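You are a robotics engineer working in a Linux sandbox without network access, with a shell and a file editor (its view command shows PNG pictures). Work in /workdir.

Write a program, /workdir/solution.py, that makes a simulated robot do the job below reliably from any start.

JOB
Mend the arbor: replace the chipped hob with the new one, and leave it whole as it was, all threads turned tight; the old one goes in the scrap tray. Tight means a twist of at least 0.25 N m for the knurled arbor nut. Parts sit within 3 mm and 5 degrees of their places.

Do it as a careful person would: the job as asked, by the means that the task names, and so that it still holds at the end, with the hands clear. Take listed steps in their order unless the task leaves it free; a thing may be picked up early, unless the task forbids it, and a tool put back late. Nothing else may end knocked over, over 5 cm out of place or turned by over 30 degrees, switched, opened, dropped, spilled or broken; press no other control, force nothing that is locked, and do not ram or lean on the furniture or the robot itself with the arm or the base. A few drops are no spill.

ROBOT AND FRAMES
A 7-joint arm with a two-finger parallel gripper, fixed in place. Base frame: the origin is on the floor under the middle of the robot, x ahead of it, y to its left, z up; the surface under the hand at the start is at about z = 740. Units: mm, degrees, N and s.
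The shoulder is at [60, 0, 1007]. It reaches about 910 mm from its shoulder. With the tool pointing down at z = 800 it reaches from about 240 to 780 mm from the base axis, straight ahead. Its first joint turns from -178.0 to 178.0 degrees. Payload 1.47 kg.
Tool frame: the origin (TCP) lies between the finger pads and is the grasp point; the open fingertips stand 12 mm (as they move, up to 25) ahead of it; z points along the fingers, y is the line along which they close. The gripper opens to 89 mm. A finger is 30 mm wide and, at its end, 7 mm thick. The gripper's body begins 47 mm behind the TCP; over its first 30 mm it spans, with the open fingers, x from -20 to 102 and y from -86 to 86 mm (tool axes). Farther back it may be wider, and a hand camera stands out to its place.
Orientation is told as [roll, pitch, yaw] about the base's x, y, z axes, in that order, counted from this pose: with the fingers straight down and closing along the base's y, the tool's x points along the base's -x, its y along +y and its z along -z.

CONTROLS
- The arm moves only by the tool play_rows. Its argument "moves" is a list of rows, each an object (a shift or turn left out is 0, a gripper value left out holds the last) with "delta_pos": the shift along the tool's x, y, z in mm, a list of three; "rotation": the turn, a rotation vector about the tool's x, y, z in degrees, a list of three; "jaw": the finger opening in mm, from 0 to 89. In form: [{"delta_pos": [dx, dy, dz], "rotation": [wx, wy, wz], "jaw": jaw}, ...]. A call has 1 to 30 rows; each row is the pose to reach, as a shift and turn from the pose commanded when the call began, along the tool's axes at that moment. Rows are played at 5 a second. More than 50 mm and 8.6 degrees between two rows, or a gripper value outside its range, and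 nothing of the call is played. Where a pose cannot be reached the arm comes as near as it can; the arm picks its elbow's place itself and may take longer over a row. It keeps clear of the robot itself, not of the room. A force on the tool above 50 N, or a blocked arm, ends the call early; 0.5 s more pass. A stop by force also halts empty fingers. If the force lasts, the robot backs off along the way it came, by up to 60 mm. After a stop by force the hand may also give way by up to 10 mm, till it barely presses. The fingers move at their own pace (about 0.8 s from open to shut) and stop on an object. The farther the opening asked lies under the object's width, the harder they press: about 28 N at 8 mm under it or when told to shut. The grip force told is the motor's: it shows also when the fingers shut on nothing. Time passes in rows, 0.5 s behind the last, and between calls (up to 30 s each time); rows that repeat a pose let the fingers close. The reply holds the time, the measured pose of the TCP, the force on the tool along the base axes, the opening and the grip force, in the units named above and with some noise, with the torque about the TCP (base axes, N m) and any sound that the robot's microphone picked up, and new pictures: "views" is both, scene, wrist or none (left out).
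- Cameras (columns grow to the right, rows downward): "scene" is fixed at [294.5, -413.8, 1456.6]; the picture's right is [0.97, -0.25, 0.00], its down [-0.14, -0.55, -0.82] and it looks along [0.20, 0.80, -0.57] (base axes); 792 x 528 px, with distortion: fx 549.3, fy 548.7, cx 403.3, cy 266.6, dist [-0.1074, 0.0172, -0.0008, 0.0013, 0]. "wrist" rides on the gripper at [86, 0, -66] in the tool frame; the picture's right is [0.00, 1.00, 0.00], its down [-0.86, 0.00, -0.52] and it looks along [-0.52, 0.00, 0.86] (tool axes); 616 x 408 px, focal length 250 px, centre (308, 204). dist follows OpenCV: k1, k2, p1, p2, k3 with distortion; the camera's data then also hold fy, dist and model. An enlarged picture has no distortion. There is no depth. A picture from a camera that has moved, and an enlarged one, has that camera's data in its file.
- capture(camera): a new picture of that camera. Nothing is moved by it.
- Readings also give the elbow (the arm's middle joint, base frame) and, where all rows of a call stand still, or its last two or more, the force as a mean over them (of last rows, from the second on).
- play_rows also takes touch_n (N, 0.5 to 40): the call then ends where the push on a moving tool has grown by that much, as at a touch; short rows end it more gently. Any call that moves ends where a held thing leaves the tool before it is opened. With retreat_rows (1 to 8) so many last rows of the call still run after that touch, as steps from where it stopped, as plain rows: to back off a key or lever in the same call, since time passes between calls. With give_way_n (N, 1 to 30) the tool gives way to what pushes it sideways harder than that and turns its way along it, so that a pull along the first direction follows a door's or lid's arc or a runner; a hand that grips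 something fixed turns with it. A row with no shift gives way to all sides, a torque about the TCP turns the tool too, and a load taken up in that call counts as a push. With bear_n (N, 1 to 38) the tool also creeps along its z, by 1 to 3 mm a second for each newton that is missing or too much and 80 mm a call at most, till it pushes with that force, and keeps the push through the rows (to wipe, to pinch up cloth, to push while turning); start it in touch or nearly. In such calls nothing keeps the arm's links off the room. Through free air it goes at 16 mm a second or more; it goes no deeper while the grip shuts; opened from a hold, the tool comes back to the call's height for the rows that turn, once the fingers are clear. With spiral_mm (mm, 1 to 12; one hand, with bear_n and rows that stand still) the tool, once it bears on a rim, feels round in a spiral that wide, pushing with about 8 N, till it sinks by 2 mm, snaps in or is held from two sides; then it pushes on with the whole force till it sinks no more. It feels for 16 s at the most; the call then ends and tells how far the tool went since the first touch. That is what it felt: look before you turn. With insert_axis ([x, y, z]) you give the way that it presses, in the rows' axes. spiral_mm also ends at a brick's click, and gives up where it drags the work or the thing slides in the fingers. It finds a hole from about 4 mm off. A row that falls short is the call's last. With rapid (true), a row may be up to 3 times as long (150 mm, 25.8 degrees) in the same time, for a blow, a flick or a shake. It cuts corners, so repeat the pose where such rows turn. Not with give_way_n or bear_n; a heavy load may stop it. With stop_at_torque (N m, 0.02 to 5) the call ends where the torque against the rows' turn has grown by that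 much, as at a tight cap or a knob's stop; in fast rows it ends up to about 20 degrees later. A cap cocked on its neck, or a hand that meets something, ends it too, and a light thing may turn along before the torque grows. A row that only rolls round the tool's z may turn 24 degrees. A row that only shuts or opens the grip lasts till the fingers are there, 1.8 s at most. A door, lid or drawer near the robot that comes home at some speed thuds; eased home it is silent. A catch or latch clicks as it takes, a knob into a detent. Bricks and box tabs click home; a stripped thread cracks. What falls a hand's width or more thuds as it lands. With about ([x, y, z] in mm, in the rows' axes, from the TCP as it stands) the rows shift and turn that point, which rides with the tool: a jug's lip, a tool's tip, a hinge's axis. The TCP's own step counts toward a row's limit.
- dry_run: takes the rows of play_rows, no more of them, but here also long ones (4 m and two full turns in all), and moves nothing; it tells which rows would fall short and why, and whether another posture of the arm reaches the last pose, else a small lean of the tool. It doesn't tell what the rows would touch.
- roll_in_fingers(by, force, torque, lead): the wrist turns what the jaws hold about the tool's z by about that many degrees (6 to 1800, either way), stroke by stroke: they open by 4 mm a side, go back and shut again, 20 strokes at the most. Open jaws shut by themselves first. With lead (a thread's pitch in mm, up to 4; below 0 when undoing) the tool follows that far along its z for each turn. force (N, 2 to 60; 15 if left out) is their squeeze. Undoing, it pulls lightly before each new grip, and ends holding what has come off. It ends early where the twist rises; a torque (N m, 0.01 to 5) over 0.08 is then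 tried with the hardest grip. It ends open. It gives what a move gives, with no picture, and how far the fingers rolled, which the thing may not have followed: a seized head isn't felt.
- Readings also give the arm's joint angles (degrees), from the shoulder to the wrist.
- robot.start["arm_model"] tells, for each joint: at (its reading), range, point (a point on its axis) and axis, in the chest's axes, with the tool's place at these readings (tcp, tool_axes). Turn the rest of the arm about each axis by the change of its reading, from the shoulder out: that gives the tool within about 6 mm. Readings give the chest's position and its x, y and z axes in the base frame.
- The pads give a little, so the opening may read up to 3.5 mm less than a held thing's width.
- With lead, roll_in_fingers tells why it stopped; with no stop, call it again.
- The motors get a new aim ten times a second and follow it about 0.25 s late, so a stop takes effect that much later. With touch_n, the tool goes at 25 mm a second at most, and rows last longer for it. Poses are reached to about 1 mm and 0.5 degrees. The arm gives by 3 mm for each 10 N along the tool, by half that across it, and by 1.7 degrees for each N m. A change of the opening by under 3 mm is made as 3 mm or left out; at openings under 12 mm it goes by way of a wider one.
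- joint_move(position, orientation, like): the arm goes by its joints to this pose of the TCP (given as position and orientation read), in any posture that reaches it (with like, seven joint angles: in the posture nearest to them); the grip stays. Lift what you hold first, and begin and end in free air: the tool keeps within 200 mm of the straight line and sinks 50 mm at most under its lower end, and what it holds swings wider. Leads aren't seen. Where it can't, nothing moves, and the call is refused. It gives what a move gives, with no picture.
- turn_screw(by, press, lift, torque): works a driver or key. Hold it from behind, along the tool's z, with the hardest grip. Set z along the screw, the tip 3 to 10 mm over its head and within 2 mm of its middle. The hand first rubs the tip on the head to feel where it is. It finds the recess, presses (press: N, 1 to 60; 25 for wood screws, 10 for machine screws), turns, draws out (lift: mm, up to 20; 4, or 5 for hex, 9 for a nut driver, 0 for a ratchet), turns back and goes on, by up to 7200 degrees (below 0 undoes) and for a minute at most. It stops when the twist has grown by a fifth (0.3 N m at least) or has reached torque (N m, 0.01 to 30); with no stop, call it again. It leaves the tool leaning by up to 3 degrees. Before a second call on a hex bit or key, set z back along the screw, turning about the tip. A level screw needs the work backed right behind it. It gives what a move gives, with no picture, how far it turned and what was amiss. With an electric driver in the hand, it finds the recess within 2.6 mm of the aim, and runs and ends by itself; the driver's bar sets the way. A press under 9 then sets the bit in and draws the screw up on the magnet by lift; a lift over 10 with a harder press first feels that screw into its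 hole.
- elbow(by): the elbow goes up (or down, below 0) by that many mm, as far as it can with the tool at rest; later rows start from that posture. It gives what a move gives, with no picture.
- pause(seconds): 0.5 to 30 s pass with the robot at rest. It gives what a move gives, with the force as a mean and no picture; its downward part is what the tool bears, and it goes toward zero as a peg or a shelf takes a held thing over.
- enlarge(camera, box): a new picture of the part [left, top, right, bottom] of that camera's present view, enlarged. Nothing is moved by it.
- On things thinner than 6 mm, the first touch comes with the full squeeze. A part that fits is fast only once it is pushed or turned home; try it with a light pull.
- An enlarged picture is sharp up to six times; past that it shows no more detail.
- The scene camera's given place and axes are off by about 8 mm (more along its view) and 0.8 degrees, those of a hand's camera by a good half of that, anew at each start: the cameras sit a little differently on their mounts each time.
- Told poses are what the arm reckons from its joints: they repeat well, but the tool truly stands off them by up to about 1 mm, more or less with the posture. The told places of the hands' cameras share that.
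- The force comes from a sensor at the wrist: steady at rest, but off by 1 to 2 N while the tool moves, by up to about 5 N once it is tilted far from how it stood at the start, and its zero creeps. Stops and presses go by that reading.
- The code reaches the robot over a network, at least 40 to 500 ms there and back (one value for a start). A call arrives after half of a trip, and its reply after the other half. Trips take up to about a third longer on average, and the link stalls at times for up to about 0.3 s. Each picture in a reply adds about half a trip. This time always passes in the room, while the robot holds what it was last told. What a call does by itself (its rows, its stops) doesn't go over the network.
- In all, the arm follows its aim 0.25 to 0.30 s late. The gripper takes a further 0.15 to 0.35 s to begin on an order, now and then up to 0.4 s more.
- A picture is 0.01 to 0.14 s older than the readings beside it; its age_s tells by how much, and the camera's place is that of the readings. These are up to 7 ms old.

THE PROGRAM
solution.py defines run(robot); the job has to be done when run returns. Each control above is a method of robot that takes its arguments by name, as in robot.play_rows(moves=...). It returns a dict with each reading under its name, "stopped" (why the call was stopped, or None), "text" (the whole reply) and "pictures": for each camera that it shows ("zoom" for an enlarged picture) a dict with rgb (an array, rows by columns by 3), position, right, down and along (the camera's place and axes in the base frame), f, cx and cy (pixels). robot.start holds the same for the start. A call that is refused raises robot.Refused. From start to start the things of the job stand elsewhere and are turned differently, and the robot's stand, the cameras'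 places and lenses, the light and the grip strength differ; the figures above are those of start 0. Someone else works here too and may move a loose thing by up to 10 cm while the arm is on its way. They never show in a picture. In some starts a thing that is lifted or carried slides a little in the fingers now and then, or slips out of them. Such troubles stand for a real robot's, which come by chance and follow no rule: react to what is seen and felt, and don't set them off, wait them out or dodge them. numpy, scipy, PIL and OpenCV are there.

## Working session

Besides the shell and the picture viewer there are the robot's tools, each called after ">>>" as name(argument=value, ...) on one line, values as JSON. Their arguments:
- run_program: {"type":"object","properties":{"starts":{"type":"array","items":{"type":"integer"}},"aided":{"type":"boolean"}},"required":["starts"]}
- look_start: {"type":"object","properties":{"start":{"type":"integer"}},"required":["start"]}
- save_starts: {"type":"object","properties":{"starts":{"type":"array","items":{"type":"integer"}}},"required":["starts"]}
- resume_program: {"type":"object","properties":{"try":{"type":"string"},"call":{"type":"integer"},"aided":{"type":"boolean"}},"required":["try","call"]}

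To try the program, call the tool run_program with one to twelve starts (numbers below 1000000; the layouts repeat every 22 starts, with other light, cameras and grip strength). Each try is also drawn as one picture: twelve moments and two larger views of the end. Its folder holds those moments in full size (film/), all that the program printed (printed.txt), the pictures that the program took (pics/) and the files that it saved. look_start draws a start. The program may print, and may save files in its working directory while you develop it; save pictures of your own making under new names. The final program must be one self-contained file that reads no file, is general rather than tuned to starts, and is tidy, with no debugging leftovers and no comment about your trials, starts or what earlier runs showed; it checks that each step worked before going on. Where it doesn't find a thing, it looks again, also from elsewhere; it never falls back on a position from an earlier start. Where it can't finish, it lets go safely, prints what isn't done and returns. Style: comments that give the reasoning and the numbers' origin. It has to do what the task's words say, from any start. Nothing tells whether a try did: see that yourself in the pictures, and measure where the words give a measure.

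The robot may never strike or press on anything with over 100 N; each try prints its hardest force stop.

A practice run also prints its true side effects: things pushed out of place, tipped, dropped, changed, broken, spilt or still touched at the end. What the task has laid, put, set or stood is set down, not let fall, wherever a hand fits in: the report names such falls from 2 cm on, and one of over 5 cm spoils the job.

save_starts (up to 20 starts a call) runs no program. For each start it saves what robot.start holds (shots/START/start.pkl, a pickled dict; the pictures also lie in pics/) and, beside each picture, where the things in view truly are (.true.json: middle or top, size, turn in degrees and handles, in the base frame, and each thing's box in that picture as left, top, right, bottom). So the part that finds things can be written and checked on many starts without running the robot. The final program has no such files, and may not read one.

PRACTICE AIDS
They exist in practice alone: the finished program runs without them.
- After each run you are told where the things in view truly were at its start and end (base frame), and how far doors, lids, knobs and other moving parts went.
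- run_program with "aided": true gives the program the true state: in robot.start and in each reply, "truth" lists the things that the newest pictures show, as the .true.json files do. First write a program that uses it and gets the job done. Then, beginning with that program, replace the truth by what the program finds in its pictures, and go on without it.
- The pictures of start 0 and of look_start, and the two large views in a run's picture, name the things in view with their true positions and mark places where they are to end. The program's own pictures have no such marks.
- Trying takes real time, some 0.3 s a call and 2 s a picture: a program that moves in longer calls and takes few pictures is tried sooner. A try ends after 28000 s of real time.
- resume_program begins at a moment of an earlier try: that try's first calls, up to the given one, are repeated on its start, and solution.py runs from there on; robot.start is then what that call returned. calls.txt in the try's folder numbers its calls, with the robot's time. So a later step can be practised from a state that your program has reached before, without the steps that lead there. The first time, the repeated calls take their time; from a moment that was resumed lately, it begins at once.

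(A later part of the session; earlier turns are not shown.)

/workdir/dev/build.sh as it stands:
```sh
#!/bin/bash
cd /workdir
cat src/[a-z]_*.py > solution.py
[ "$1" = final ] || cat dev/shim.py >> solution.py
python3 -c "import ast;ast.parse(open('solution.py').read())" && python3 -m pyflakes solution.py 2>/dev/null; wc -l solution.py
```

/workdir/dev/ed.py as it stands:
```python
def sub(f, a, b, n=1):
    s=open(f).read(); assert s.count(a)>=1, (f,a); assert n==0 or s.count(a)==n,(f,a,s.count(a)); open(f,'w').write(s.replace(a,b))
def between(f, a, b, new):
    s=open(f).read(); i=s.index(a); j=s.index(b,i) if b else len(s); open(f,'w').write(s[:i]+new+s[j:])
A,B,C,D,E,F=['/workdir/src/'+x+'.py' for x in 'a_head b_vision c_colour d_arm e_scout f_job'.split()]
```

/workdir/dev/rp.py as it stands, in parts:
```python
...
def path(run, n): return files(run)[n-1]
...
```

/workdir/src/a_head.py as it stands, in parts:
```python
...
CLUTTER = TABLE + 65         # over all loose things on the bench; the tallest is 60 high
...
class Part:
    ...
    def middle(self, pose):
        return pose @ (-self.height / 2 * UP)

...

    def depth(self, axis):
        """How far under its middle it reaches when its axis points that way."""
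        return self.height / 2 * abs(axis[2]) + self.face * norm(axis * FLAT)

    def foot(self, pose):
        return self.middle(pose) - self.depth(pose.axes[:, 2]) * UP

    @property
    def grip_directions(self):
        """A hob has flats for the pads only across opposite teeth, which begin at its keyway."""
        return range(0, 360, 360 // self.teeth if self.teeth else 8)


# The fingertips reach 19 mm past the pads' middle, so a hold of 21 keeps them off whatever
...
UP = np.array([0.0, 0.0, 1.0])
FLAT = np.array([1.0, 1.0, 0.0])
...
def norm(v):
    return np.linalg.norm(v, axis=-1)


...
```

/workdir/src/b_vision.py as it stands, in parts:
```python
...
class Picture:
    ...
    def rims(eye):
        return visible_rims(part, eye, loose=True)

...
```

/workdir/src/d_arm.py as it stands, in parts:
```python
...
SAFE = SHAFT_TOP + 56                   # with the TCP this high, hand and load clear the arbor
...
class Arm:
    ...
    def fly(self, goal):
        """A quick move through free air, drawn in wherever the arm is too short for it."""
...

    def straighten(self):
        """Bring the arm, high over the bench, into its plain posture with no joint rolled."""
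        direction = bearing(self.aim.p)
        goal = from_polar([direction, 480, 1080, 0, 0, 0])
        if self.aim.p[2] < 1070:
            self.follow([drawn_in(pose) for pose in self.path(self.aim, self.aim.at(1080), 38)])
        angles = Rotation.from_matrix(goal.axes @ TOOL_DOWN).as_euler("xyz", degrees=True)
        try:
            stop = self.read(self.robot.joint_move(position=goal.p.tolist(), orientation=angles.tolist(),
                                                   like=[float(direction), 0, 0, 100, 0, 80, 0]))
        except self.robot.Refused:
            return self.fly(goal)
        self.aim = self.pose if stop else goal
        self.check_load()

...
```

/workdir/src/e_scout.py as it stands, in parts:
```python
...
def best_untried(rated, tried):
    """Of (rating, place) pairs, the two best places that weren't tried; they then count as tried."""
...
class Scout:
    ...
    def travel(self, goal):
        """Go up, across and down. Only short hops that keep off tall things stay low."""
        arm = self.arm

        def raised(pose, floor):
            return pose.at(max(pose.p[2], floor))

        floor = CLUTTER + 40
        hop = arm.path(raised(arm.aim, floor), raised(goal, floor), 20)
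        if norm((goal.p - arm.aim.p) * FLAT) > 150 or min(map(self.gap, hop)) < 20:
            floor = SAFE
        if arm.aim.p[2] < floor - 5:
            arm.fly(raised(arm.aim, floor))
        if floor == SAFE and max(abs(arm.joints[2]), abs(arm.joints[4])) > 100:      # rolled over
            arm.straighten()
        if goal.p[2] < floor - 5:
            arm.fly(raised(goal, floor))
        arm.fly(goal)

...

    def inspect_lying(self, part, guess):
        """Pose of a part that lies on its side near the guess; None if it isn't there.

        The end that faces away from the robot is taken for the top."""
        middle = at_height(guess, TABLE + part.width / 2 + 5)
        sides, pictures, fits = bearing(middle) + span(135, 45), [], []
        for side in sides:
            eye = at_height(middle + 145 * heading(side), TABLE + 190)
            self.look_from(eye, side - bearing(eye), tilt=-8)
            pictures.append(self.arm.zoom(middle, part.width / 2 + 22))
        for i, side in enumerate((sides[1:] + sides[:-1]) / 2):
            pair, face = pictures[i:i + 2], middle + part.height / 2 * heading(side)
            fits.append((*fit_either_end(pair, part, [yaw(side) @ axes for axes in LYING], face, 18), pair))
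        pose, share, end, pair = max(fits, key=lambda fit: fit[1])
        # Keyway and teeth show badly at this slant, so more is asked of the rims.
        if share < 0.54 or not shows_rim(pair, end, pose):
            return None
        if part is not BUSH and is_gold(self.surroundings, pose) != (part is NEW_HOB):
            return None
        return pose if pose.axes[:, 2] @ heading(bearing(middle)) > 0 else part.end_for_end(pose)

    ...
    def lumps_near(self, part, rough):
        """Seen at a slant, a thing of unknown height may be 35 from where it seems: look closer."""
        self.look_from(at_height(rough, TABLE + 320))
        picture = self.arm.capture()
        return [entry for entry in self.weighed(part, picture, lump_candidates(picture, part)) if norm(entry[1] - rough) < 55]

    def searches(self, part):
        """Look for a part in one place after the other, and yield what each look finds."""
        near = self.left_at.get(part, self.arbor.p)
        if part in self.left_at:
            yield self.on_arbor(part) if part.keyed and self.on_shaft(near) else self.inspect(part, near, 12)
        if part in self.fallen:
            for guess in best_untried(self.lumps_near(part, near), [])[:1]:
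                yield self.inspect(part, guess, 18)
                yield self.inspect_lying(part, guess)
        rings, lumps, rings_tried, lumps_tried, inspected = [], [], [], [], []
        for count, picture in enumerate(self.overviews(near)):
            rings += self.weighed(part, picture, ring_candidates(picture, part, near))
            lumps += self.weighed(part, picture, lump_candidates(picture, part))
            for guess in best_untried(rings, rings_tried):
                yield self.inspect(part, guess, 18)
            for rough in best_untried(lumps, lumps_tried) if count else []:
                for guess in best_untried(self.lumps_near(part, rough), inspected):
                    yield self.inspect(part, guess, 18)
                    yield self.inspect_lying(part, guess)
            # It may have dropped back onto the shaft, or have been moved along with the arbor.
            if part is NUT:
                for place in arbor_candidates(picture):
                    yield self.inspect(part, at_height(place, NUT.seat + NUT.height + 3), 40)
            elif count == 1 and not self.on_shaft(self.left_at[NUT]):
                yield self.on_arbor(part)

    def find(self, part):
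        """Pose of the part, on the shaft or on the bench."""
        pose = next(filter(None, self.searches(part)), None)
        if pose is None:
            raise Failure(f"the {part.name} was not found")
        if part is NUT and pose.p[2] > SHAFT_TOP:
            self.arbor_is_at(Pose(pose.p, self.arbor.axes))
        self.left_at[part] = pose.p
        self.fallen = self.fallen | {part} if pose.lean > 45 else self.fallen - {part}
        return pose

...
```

View /workdir/runs/019_start40/film.png

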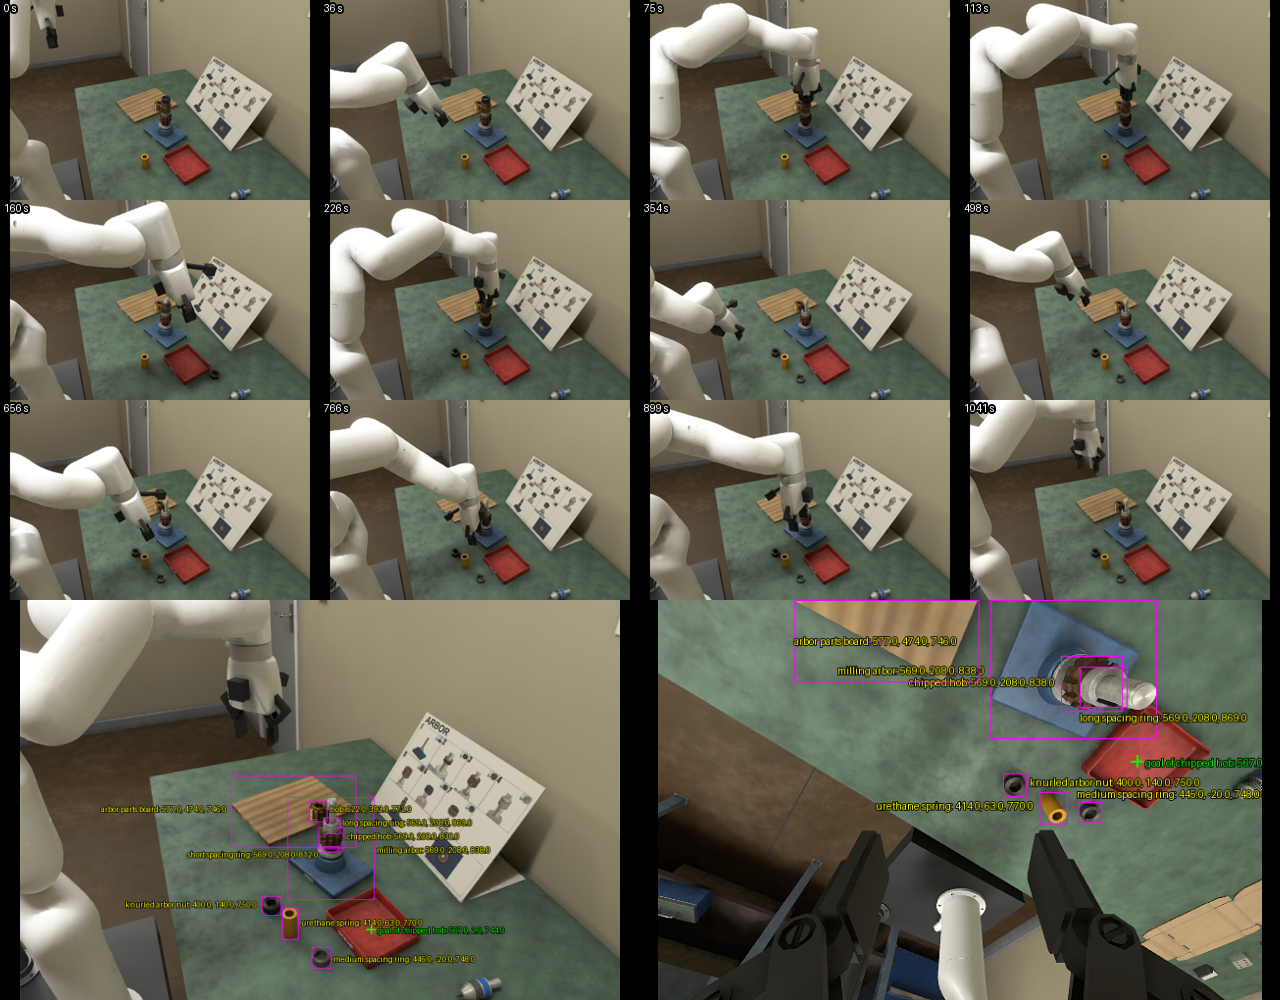

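```bash
cd /workdir; awk '/tip medium ring 90/{f=1} f' runs/019_start41/log.txt | grep -v '^    refine' | cut -c1-190 | head -110
```

```text
!! tip medium ring 90
  .327 set_jaws<reach<pick  p[ 581.7 -146.2  877.1] F[ 0.  -0.1 -0.3] T[0.03, -0.01, 0.0] 58.8 j[-29, 16, 17, 113, -15, 46, -118] t481 
  .328 fly<travel<reach  p[ 600.7 -210.1  848.7] F[ 0.5 -0.2 -0.2] T[0.05, 0.07, 0.01] 58.8 j[-21, 35, -2, 85, 7, 68, 6] t486 
  .329 fly<travel<reach  p[ 602.2 -220.2  845.1] F[ 0.  -0.1 -0.2] T[0.03, 0.01, -0.01] 58.8 j[-20, 39, -6, 80, 11, 73, 25] t487 
  .330 fly<travel<reach  p[ 602.5 -219.6  830.3] F[ 0.  -0.3 -0.1] T[0.06, 0.0, -0.01] 58.8 j[-20, 40, -6, 81, 11, 71, 25] t488 
  .331 move<settle<reach  p[ 602.4 -219.7  830.4] F[ 0.2 -0.4  0. ] T[0.07, 0.02, -0.01] 58.8 j[-20, 40, -6, 81, 11, 71, 25] t489 
  .332 feel<reach<pick touch=3 p[ 602.6 -220.1  788.4] F[ 0.  -0.9  0.6] T[0.09, 0.06, 0.0] 58.8 j[-20, 43, -5, 82, 12, 66, 24] t492 @ 11: touch
  .333 feel<reach<pick touch=3 p[ 602.8 -220.1  788.4] F[-0.3 -0.5  0.9] T[0.08, 0.03, 0.0] 58.8 j[-20, 43, -5, 82, 11, 66, 24] t493 @ 2: touch
!! medium ring: something is in the fingers' way; looking again
== free_hand medium ring call 333
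  .334 set_jaws<free_hand<mend  p[ 602.9 -220.1  788.8] F[ 0.3 -0.2  0.8] T[0.13, -0.02, -0.03] 56.0 j[-20, 43, -5, 82, 12, 66, 24] t495 
  .335 straighten<free_hand<mend  p[ 588.9 -214.6 1080.9] F[0.  0.  0.2] T[0.03, 0.01, 0.0] 55.7 j[-22, 37, -6, 44, 11, 110, 30] t497 
  .336 joint_movestraighten<free_hand<mend  p[ 504.1 -180.1 1080. ] F[-0.3 -0.1 -0.3] T[0.03, -0.03, -0.01] 55.7 j[-18, 0, -3, 98, 0, 81, 0] t499 
== remove medium ring call 336
  .337 fly<travel<look_from  p[425.2 -67.7 869.3] F[-0.2 -0.3  0.1] T[0.05, -0.03, 0.02] 55.7 j[-14, -20, 4, 163, 4, 17, -3] t501 
  .338 capture pic97
* spot medium ring [512. -84. 740.]
  .339 fly<travel<look_from  p[424.9 -67.7 992.4] F[-0.3 -0.2 -0.2] T[0.04, -0.04, 0.0] 55.7 j[-14, -35, 3, 151, 3, 44, -2] t503 
  .340 fly<travel<look_from  p[ 532.5 -229.1  991.6] F[-0.3  0.2 -0.3] T[-0.02, -0.05, -0.01] 55.7 j[-23, -3, -2, 123, 0, 40, 0] t505 
  .341 fly<travel<look_from  p[ 532.3 -228.3  843.6] F[-0.3 -0.2 -0.3] T[0.04, -0.05, 0.01] 55.7 j[-23, 11, -2, 133, 1, 15, -1] t507 
  .342 enlarge pic98
  .343 capture pic99
  .344 fly<travel<look_from  p[ 559.1 -161.8  844.3] F[-0.3  0.  -0.4] T[0.0, -0.05, 0.0] 55.7 j[-17, 11, 0, 133, 0, 15, 0] t508 
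  .345 enlarge pic100
  .346 capture pic101
    fit_from_two_sides [ 598.5 -207.3  756.8] lean1.6 yaw0.0 0.27
    fit_from_two_sides [ 596.6 -207.4  767.9] lean34.2 yaw4.5 0.35
* inspect medium ring [ 599.9 -216.5  758. ] truth ([596.0, -210.0, 758.0], 35.0, 90)
  .347 fly<travel<look_from  p[ 546.1 -194.9  969.9] F[-0.4 -0.1 -0.3] T[0.01, -0.06, 0.0] 55.7 j[-19, -2, -2, 126, 0, 36, 0] t512 
  .348 capture pic102
  .349 fly<travel<look_from  p[ 536.9 -202.7  843.6] F[-0.6 -0.2 -0.1] T[0.05, -0.08, 0.02] 55.7 j[-20, 10, -2, 135, 1, 14, 0] t514 
  .350 enlarge pic103
  .351 capture pic104
  .352 fly<travel<look_from  p[ 560.9 -134.3  843.9] F[-0.5 -0.2 -0.1] T[0.04, -0.07, 0.01] 55.7 j[-15, 10, 0, 134, 0, 14, 0] t515 
  .353 enlarge pic105
  .354 capture pic106
    fit_from_two_sides [ 598.6 -206.7  773.2] lean1.1 yaw0.0 0.30
    fit_from_two_sides [ 599.  -207.2  770.7] lean24.2 yaw-0.0 0.34
* inspect medium ring [ 604. -188.  762.] truth ([596.0, -210.0, 758.0], 35.0, 90)
  .355 fly<travel<look_from  p[ 559.1 -210.5  878.1] F[-0.1 -0.3  0. ] T[0.07, -0.01, 0.0] 55.7 j[-10, 16, -15, 113, 14, 46, 119] t522 
  .356 enlarge pic107
  .357 fly<travel<look_from  p[ 587.5 -236.3  877.1] F[ 0.1  0.  -0.2] T[0.02, 0.03, 0.0] 55.7 j[-19, 26, -9, 96, 14, 59, 74] t524 
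  .358 enlarge pic108
  .359 fly<travel<look_from  p[ 626.3 -234.1  877. ] F[-0.1 -0.2  0. ] T[0.04, -0.01, 0.0] 55.7 j[-22, 37, -2, 77, 7, 70, 36] t526 
  .360 enlarge pic109
  .361 fly<travel<look_from  p[ 652.3 -204.7  877.5] F[ 0.4 -0.1 -0.2] T[0.04, 0.07, 0.01] 55.7 j[-21, 43, 4, 68, -2, 76, 1] t528 
  .362 enlarge pic110
  .363 fly<travel<look_from  p[ 648.9 -165.4  877.4] F[0. 0. 0.] T[0.01, 0.01, 0.0] 55.7 j[-21, 37, 10, 78, -12, 71, -34] t531 
  .364 enlarge pic111
  .365 fly<travel<look_from  p[ 620.2 -139.4  877.7] F[0.3 0.2 0. ] T[-0.01, 0.04, 0.0] 55.7 j[-26, 27, 17, 96, -18, 59, -71] t533 
  .366 enlarge pic112
  .367 elbowfly<travel<look_from  p[ 620.2 -139.6  877.7] F[-0.1  0.  -0.5] T[0.0, 0.0, 0.0] 55.7 j[-26, 27, 17, 96, -18, 59, -71] t534 
  .368 fly<travel<look_from  p[ 582.  -142.2  877.6] F[-0.4  0.5 -0.2] T[-0.06, -0.06, 0.01] 55.7 j[-36, 17, 25, 113, -18, 47, -116] t536 
  .369 enlarge pic113
    fit_from_two_sides [ 580.2 -189.5  778. ] lean89.7 yaw-155.4 0.30
    fit_from_two_sides [ 602.3 -215.6  758.8] lean91.3 yaw117.5 0.48
    fit_from_two_sides [ 610.3 -208.7  751.7] lean69.8 yaw-53.6 0.42
    fit_from_two_sides [ 610.6 -201.7  754.7] lean50.7 yaw-20.6 0.42
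    fit_from_two_sides [ 612.3 -199.4  754.6] lean70.3 yaw72.4 0.34
    fit_from_two_sides [ 619.1 -174.5  744.6] lean90.0 yaw111.8 0.21
* lying medium ring [ 604. -188.  762.] truth ([596.0, -210.0, 758.0], 35.0, 90) None
  .370 elbowfly<travel<look_from  p[ 582.1 -142.2  877.4] F[-0.3  0.4 -0.1] T[-0.04, -0.04, 0.01] 55.7 j[-36, 17, 25, 113, -18, 47, -116] t546 
  .371 fly<travel<look_from  p[ 490.  -172.2 1098.7] F[-0.1 -0.2 -0.2] T[0.04, -0.01, 0.01] 55.7 j[-47, -20, 21, 120, 10, 58, -7] t551 
  .372 capture pic114
  .373 elbowfly<travel<look_from  p[ 490.2 -172.  1098.8] F[-0.6  0.  -0.1] T[0.01, -0.08, 0.01] 55.7 j[-47, -20, 21, 120, 10, 58, -7] t553 
  .374 fly<travel<look_from  p[ 665.8 -269.7  992. ] F[-0.3 -0.3  0.1] T[0.05, -0.04, 0.02] 55.7 j[-44, 24, 25, 89, -14, 48, 8] t555 
  .375 elbowfly<travel<look_from  p[ 665.9 -269.5  991.5] F[-0.3 -0.1 -0.3] T[0.02, -0.05, 0.01] 55.7 j[-44, 24, 25, 89, -14, 48, 8] t556 
  .376 fly<travel<look_from  p[ 665.5 -268.7  843.7] F[-0.3 -0.2 -0.1] T[0.04, -0.05, 0.02] 55.7 j[-40, 34, 19, 99, -20, 29, 13] t557 
  .377 enlarge pic115
  .378 capture pic116
  .379 elbowfly<travel<look_from  p[ 665.7 -268.8  844. ] F[-0.2 -0.1 -0.4] T[0.01, -0.05, 0.02] 55.7 j[-40, 34, 19, 99, -20, 29, 13] t559 
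  .380 fly<travel<look_from  p[ 691.6 -200.6  844.4] F[-0.5 -0.3 -0.2] T[0.06, -0.08, 0.03] 55.7 j[-35, 34, 20, 99, -21, 29, 13] t560 
  .381 enlarge pic117
  .382 capture pic118
    fit_from_two_sides [ 747.  -259.8  760.7] lean0.6 yaw0.0 0.34
    fit_from_two_sides [ 747.7 -254.6  754.6] lean12.5 yaw-0.2 0.30
* inspect medium ring [ 733.4 -255.5  762. ] truth ([596.0, -210.0, 758.0], 35.0, 90)
  .383 elbowfly<travel<look_from  p[ 691.5 -200.8  844.5] F[-0.3 -0.3  0. ] T[0.06, -0.04, 0.02] 55.7 j[-25, 33, 8, 99, -8, 27, 5] t564 
  .384 fly<travel<look_from  p[ 691.9 -200.4  991.8] F[-0.1  0.   0. ] T[0.02, -0.01, 0.01] 55.7 j[-26, 23, 10, 89, -5, 47, 3] t565 
  .385 fly<travel<look_from  p[410.1 -31.9 991.5] F[-0.3 -0.2 -0.1] T[0.04, -0.04, 0.01] 55.7 j[-16, -40, 10, 153, 10, 47, -8] t568 
  .386 elbowfly<travel<look_from  p[410.5 -32.1 991.6] F[-0.3 -0.5  0.1] T[0.08, -0.04, 0.03] 55.7 j[-16, -40, 10, 153, 10, 47, -8] t569 
  .387 fly<travel<look_from  p[410.5 -32.1 844.8] F[-0.5 -0.2 -0.1] T[0.04, -0.07, 0.02] 55.7 j[-14, -20, 12, 167, 13, 12, -9] t570 
  .388 enlarge pic119
  .389 capture pic120
  .390 fly<travel<look_from  p[409.   36.2 844.1] F[ 0.  -0.5  0.1] T[0.09, 0.01, 0.03] 55.7 j[-3, -20, 13, 168, 16, 12, -11] t572 
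  .391 enlarge pic121
  .392 capture pic122
    fit_from_two_sides [479.1 -13.1 777.6] lean4.2 yaw-0.0 0.38
    fit_from_two_sides [479.4 -13.3 778.9] lean10.9 yaw-0.4 0.38
* inspect medium ring [467.9   2.5 762. ] truth ([596.0, -210.0, 758.0], 35.0, 90)
  .393 fly<travel<look_from  p[409.5  36.1 992.7] F[ 0.  -0.3  0.3] T[0.05, 0.01, 0.01] 55.7 j[-8, -41, 12, 153, 13, 47, -10] t576 
  .394 elbowfly<travel<look_from  p[409.6  35.9 992.4] F[-0.1 -0.2 -0.1] T[0.04, -0.01, 0.01] 55.7 j[-8, -41, 12, 153, 13, 47, -10] t577 
  .395 fly<travel<look_from  p[ 620.1 -225.7 1098.6] F[-0.4  0.   0.2] T[0.0, -0.04, 0.01] 55.7 j[-26, 8, 4, 91, 0, 59, 0] t580 
  .396 capture pic123
  .397 fly<travel<look_from  p[ 527.4 -220.6  844.2] F[-0.5  0.  -0.2] T[0.01, -0.07, 0.01] 55.7 j[-27, 9, 1, 135, 0, 15, 0] t583 
  .398 enlarge pic124
  .399 capture pic125
  .400 fly<travel<look_from  p[ 554.5 -152.8  844.5] F[ 0.2  0.  -0.1] T[0.0, 0.02, 0.0] 55.7 j[-22, 9, 4, 135, -2, 15, 2] t585 
  .401 enlarge pic126
  .402 capture pic127
    fit_from_two_sides [ 599.1 -206.9  766.3] lean1.9 yaw-0.0 0.32
    fit_from_two_sides [ 598.9 -206.3  768.2] lean33.7 yaw4.3 0.34
* inspect medium ring [ 595.4 -207.5  762. ] truth ([596.0, -210.0, 758.0], 35.0, 90)
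  .403 fly<travel<look_from  p[ 553.8 -152.7  992. ] F[-0.3 -0.1 -0.2] T[0.03, -0.04, 0.01] 55.7 j[-21, -5, 4, 125, 0, 39, 0] t589 
  .404 fly<travel<look_from  p[383.9  54.2 991.6] F[ 0.1 -0.3  0. ] T[0.07, 0.01, 0.02] 55.7 j[-4, -47, 12, 156, 13, 50, -10] t592 
  .405 elbowfly<travel<look_from  p[384.3  54.  991.7] F[ 0.1 -0.5  0. ] T[0.09, 0.02, 0.03] 55.7 j[-4, -46, 12, 156, 13, 50, -10] t592 
  .406 fly<travel<look_from  p[383.2  54.6 844.2] F[ 0.  -0.4 -0.2] T[0.08, -0.01, 0.02] 55.7 j[0, -26, 14, 172, 19, 14, -13] t594 
  .407 enlarge pic128
  .408 capture pic129
  .409 elbowfly<travel<look_from  p[383.5  54.6 844.5] F[-0.1 -0.1  0. ] T[0.03, 0.0, 0.0] 55.7 j[0, -26, 14, 172, 19, 14, -13] t595 
```

View /workdir/runs/019_start45/film.png

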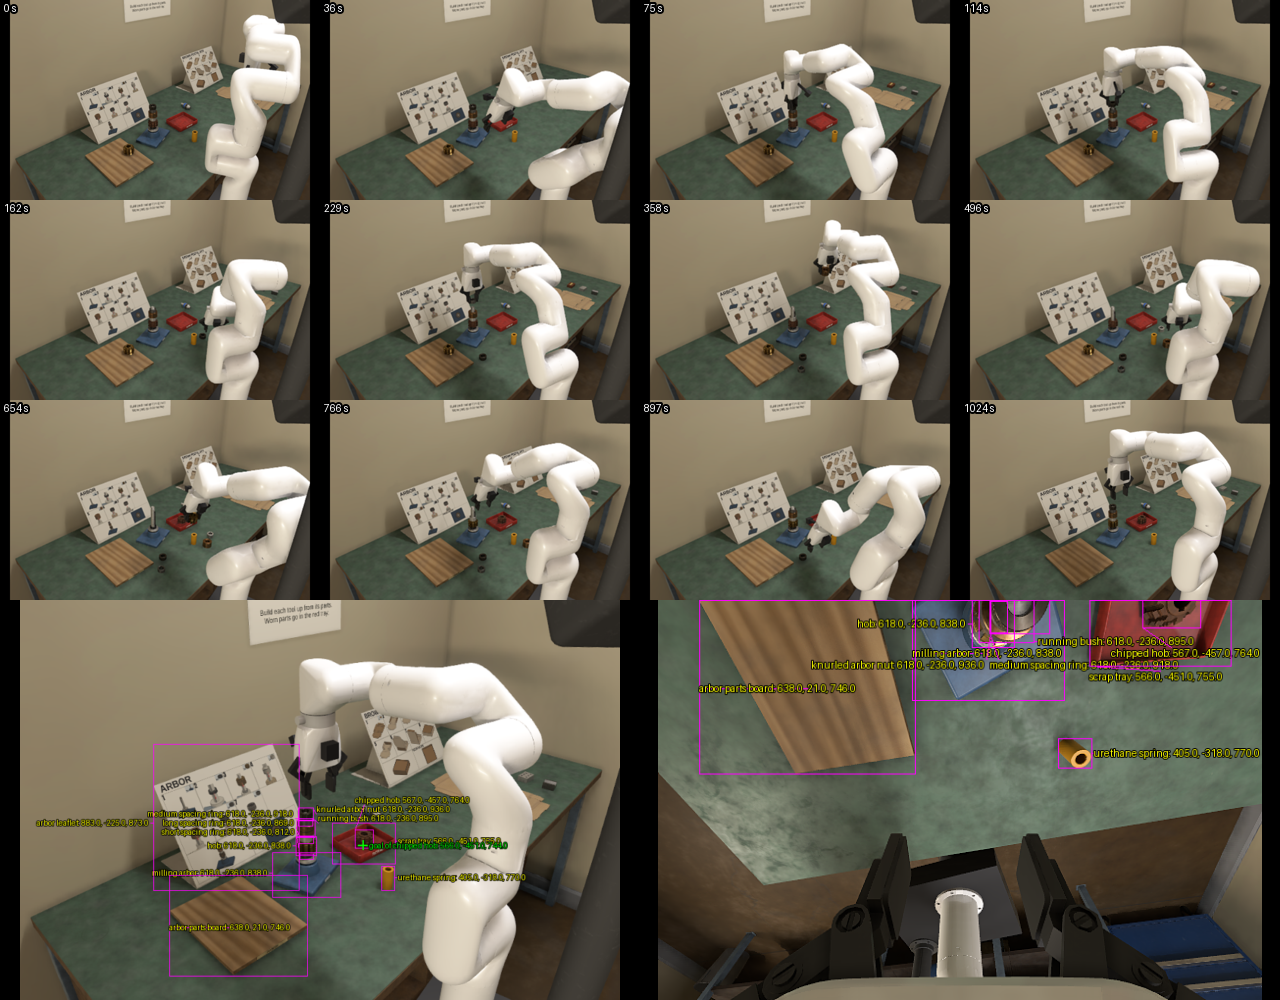

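```bash
cd /workdir; for s in 32 38; do grep -B6 -A3 'fell short' runs/019_start$s/log.txt | cut -c1-200; echo; done
```

```text
    refine [447.9 210.9 769.3] lean0.9 yaw-0.0 0.35
    fit_from_two_sides [447.9 210.9 769.3] lean0.9 yaw-0.0 0.35
    refine [445.4 212.1 763. ] lean32.8 yaw-3.9 0.36
    fit_from_two_sides [445.4 212.1 763. ] lean32.8 yaw-3.9 0.36
* inspect new hob [452. 200. 786.] truth ([606.0, -136.0, 793.0], 21.0, 63)
  .803 fly<travel<look_from  p[412.2 179.1 861.6] F[ 0.2 -0.3  0.4] T[0.02, 0.04, 0.01] 72.7 j[84, 83, -102, 130, -90, -94, 175] t1291 
!! new hob: the arm fell short; looking again
== free_hand new hob call 803
  .804 set_jaws<free_hand<mend  p[412.  178.6 861.4] F[ 0.1 -0.1  0.3] T[0.01, -0.03, -0.01] 72.7 j[84, 82, -102, 130, -90, -94, 175] t1292 
  .805 straighten<free_hand<mend  p[411.7 177.2 884.9] F[-0.4  0.3  0.5] T[-0.06, -0.04, -0.02] 72.7 j[84, 79, -105, 128, -94, -94, 175] t1292 
--
    refine [467.4 193.8 855.5] lean0.1 yaw-33.0 1.00
    find_notch [467.4 193.8 855.5] lean0.1 yaw-33.0 0.73
* load new hob shift [ 0.   0.3 -0. ] turn [0.  0.  0.2] p[467.4 193.8 855.5] lean 0.1 err[-138.6  329.7   42.5] yaw-53.8 tilt 63
* spot new hob [476. 196. 740.]
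  .875 elbowfly<travel<set_down  p[467.6 194.2 851. ] F[ 0.   0.5 -3.5] T[-0.08, -0.01, -0.01] 53.3 j[-146, -32, 168, 92, -172, -55, 160] t1410 
  .876 fly<travel<set_down  p[470.9 193.6 847.4] F[ 0.2 -0.2 -3.7] T[0.01, 0.02, 0.0] 53.3 j[-108, -82, 83, 99, -98, -94, 175] t1413 
!! new hob: the arm fell short; looking again
== free_hand new hob call 876
* spot new hob [476. 196. 740.]
  .877 elbowfly<travel<set_down  p[471.  193.2 847.4] F[ 0.3  0.  -3.3] T[-0.01, 0.03, 0.0] 53.3 j[-108, -82, 83, 99, -98, -94, 175] t1414 

  .672 move<settle<reach  p[455.7 194.2 773.5] F[0.6 0.2 0.6] T[0.0, 0.11, -0.01] 75.5 j[-97, -35, 151, 151, 52, -35, 17] t1007 
  .673 set_jaws<close_on<grasp  p[455.7 194.2 773.5] F[0.7 0.2 0.7] T[0.05, 0.16, 0.01] 53.0 j[-97, -35, 151, 151, 52, -35, 17] t1009 
  .674 elbowfly<lift<pick  p[455.4 194.2 773.6] F[-0.3 -0.1  0.8] T[-0.05, 0.08, -0.01] 53.0 j[-108, -33, 163, 149, 57, -40, 9] t1010 
  .675 fly<lift<pick  p[455.7 194.6 849.8] F[ 0.6  0.  -3.5] T[0.03, 0.09, 0.01] 53.0 j[-87, -20, 143, 148, 78, -31, -15] t1011 
  .676 elbowfly<travel<look_from  p[455.4 194.8 849.3] F[ 0.5 -0.1 -3.2] T[0.03, 0.12, 0.01] 53.0 j[-111, -17, 167, 147, 78, -39, -18] t1013 
  .677 fly<travel<look_from  p[552.8 229.5 969.8] F[ 0.9  0.3 -3.2] T[-0.03, 0.15, 0.0] 53.0 j[-149, -24, 176, 82, 174, -50, -169] t1015 
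!! new hob: the arm fell short; looking again
== free_hand new hob call 677
* spot new hob [472. 204. 740.]
  .678 fly<travel<set_down  p[469.  202.4 844.4] F[ 0.6  0.4 -3.4] T[-0.05, 0.1, 0.01] 53.0 j[-69, -10, 99, 142, 168, 12, -156] t1017 
```

```bash
cd /workdir/dev; python3 - <<'EOF'
from ed import *
sub(E,'''        floor = CLUTTER + 40
        hop = arm.path(raised(arm.aim, floor), raised(goal, floor), 20)
        if norm((goal.p - arm.aim.p) * FLAT) > 150 or min(map(self.gap, hop)) < 20:
            floor = SAFE
        if arm.aim.p[2] < floor - 5:
            arm.fly(raised(arm.aim, floor))
        if floor == SAFE and max(abs(arm.joints[2]), abs(arm.joints[4])) > 100:      # rolled over
            arm.straighten()
''','''        floor = CLUTTER + 40
        hop = arm.path(raised(arm.aim, floor), raised(goal, floor), 20)
        far = norm((goal.p - arm.aim.p) * FLAT) > 150
        if far or min(map(self.gap, hop)) < 20 or (arm.rolled_over and not arm.part):
            floor = SAFE
        if arm.aim.p[2] < floor - 5:
            arm.fly(raised(arm.aim, floor))
        if floor == SAFE and arm.rolled_over:
            arm.straighten()
''')
sub(D,'''    def straighten(self):''','''    @property
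    def rolled_over(self):
        """With upper arm or forearm rolled this far, the next move may run into a joint's limit."""
        return max(abs(self.joints[2]), abs(self.joints[4])) > 100

    def straighten(self):''')
sub(E,'''    def inspect_lying(self, part, guess):''','''    def inspect_lying(self, part, guess, again=True):''')
sub(E,'''        # Keyway and teeth show badly at this slant, so more is asked of the rims.
''','''        if again and 0.38 < share < 0.54 and norm((part.middle(pose) - middle) * FLAT) > 12:
            return self.inspect_lying(part, part.middle(pose), again=False)     # it was half out of the pictures
        # Keyway and teeth show badly at this slant, so more is asked of the rims.
''')
sub(E,'''        if part in self.fallen:
            for guess in best_untried(self.lumps_near(part, near), [])[:1]:
''','''        if part in self.fallen:
            yield self.inspect_lying(part, near)
            for guess in best_untried(self.lumps_near(part, near), [])[:1]:
''')
sub(E,'''        self.left_at[part] = pose.p
        self.fallen''','''        self.left_at[part] = part.middle(pose) + part.height / 2 * UP
        self.fallen''')
EOF
grep -n "fallen" ../src/*.py
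```

```text
../src/b_vision.py:191:    """As fit_from_two_sides, and the end that was seen: a fallen nut may show its collar."""
../src/e_scout.py:42:        self.fallen = set()              # parts that were not upright when last seen
../src/e_scout.py:335:                    # Things are moved by 100 at most, and a fallen part bounces about as far.
../src/e_scout.py:355:        if part in self.fallen:
../src/e_scout.py:385:        self.fallen = self.fallen | {part} if pose.lean > 45 else self.fallen - {part}
../src/f_job.py:31:    """How to take a fallen part with these tool axes and set it down at that tilt.
../src/f_job.py:86:            if arm.opening < part.width - 5:                # it has fallen somewhere under the hand
../src/f_job.py:168:    # ------------------------------------------------------------ fallen parts
../src/f_job.py:181:        """Turn a fallen part a quarter on: from its head onto its side, or from there upright."""
```

```bash
cd /workdir; dev/build.sh; tail -5 solution.py; df -h /workdir | tail -1; du -sh runs
```

```text
1702 solution.py
    t0 = _t.process_time()
    try: _run(_R(robot))
    except Exception:
        L(_tb.format_exc()); print(_tb.format_exc()[-600:])
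    L("== end calls", _st["n"], "pics", _st["pic"], "cpu", round(_t.process_time() - t0))
/dev/vda        252G  6.1G   76G   8% /
2.7G	runs
```

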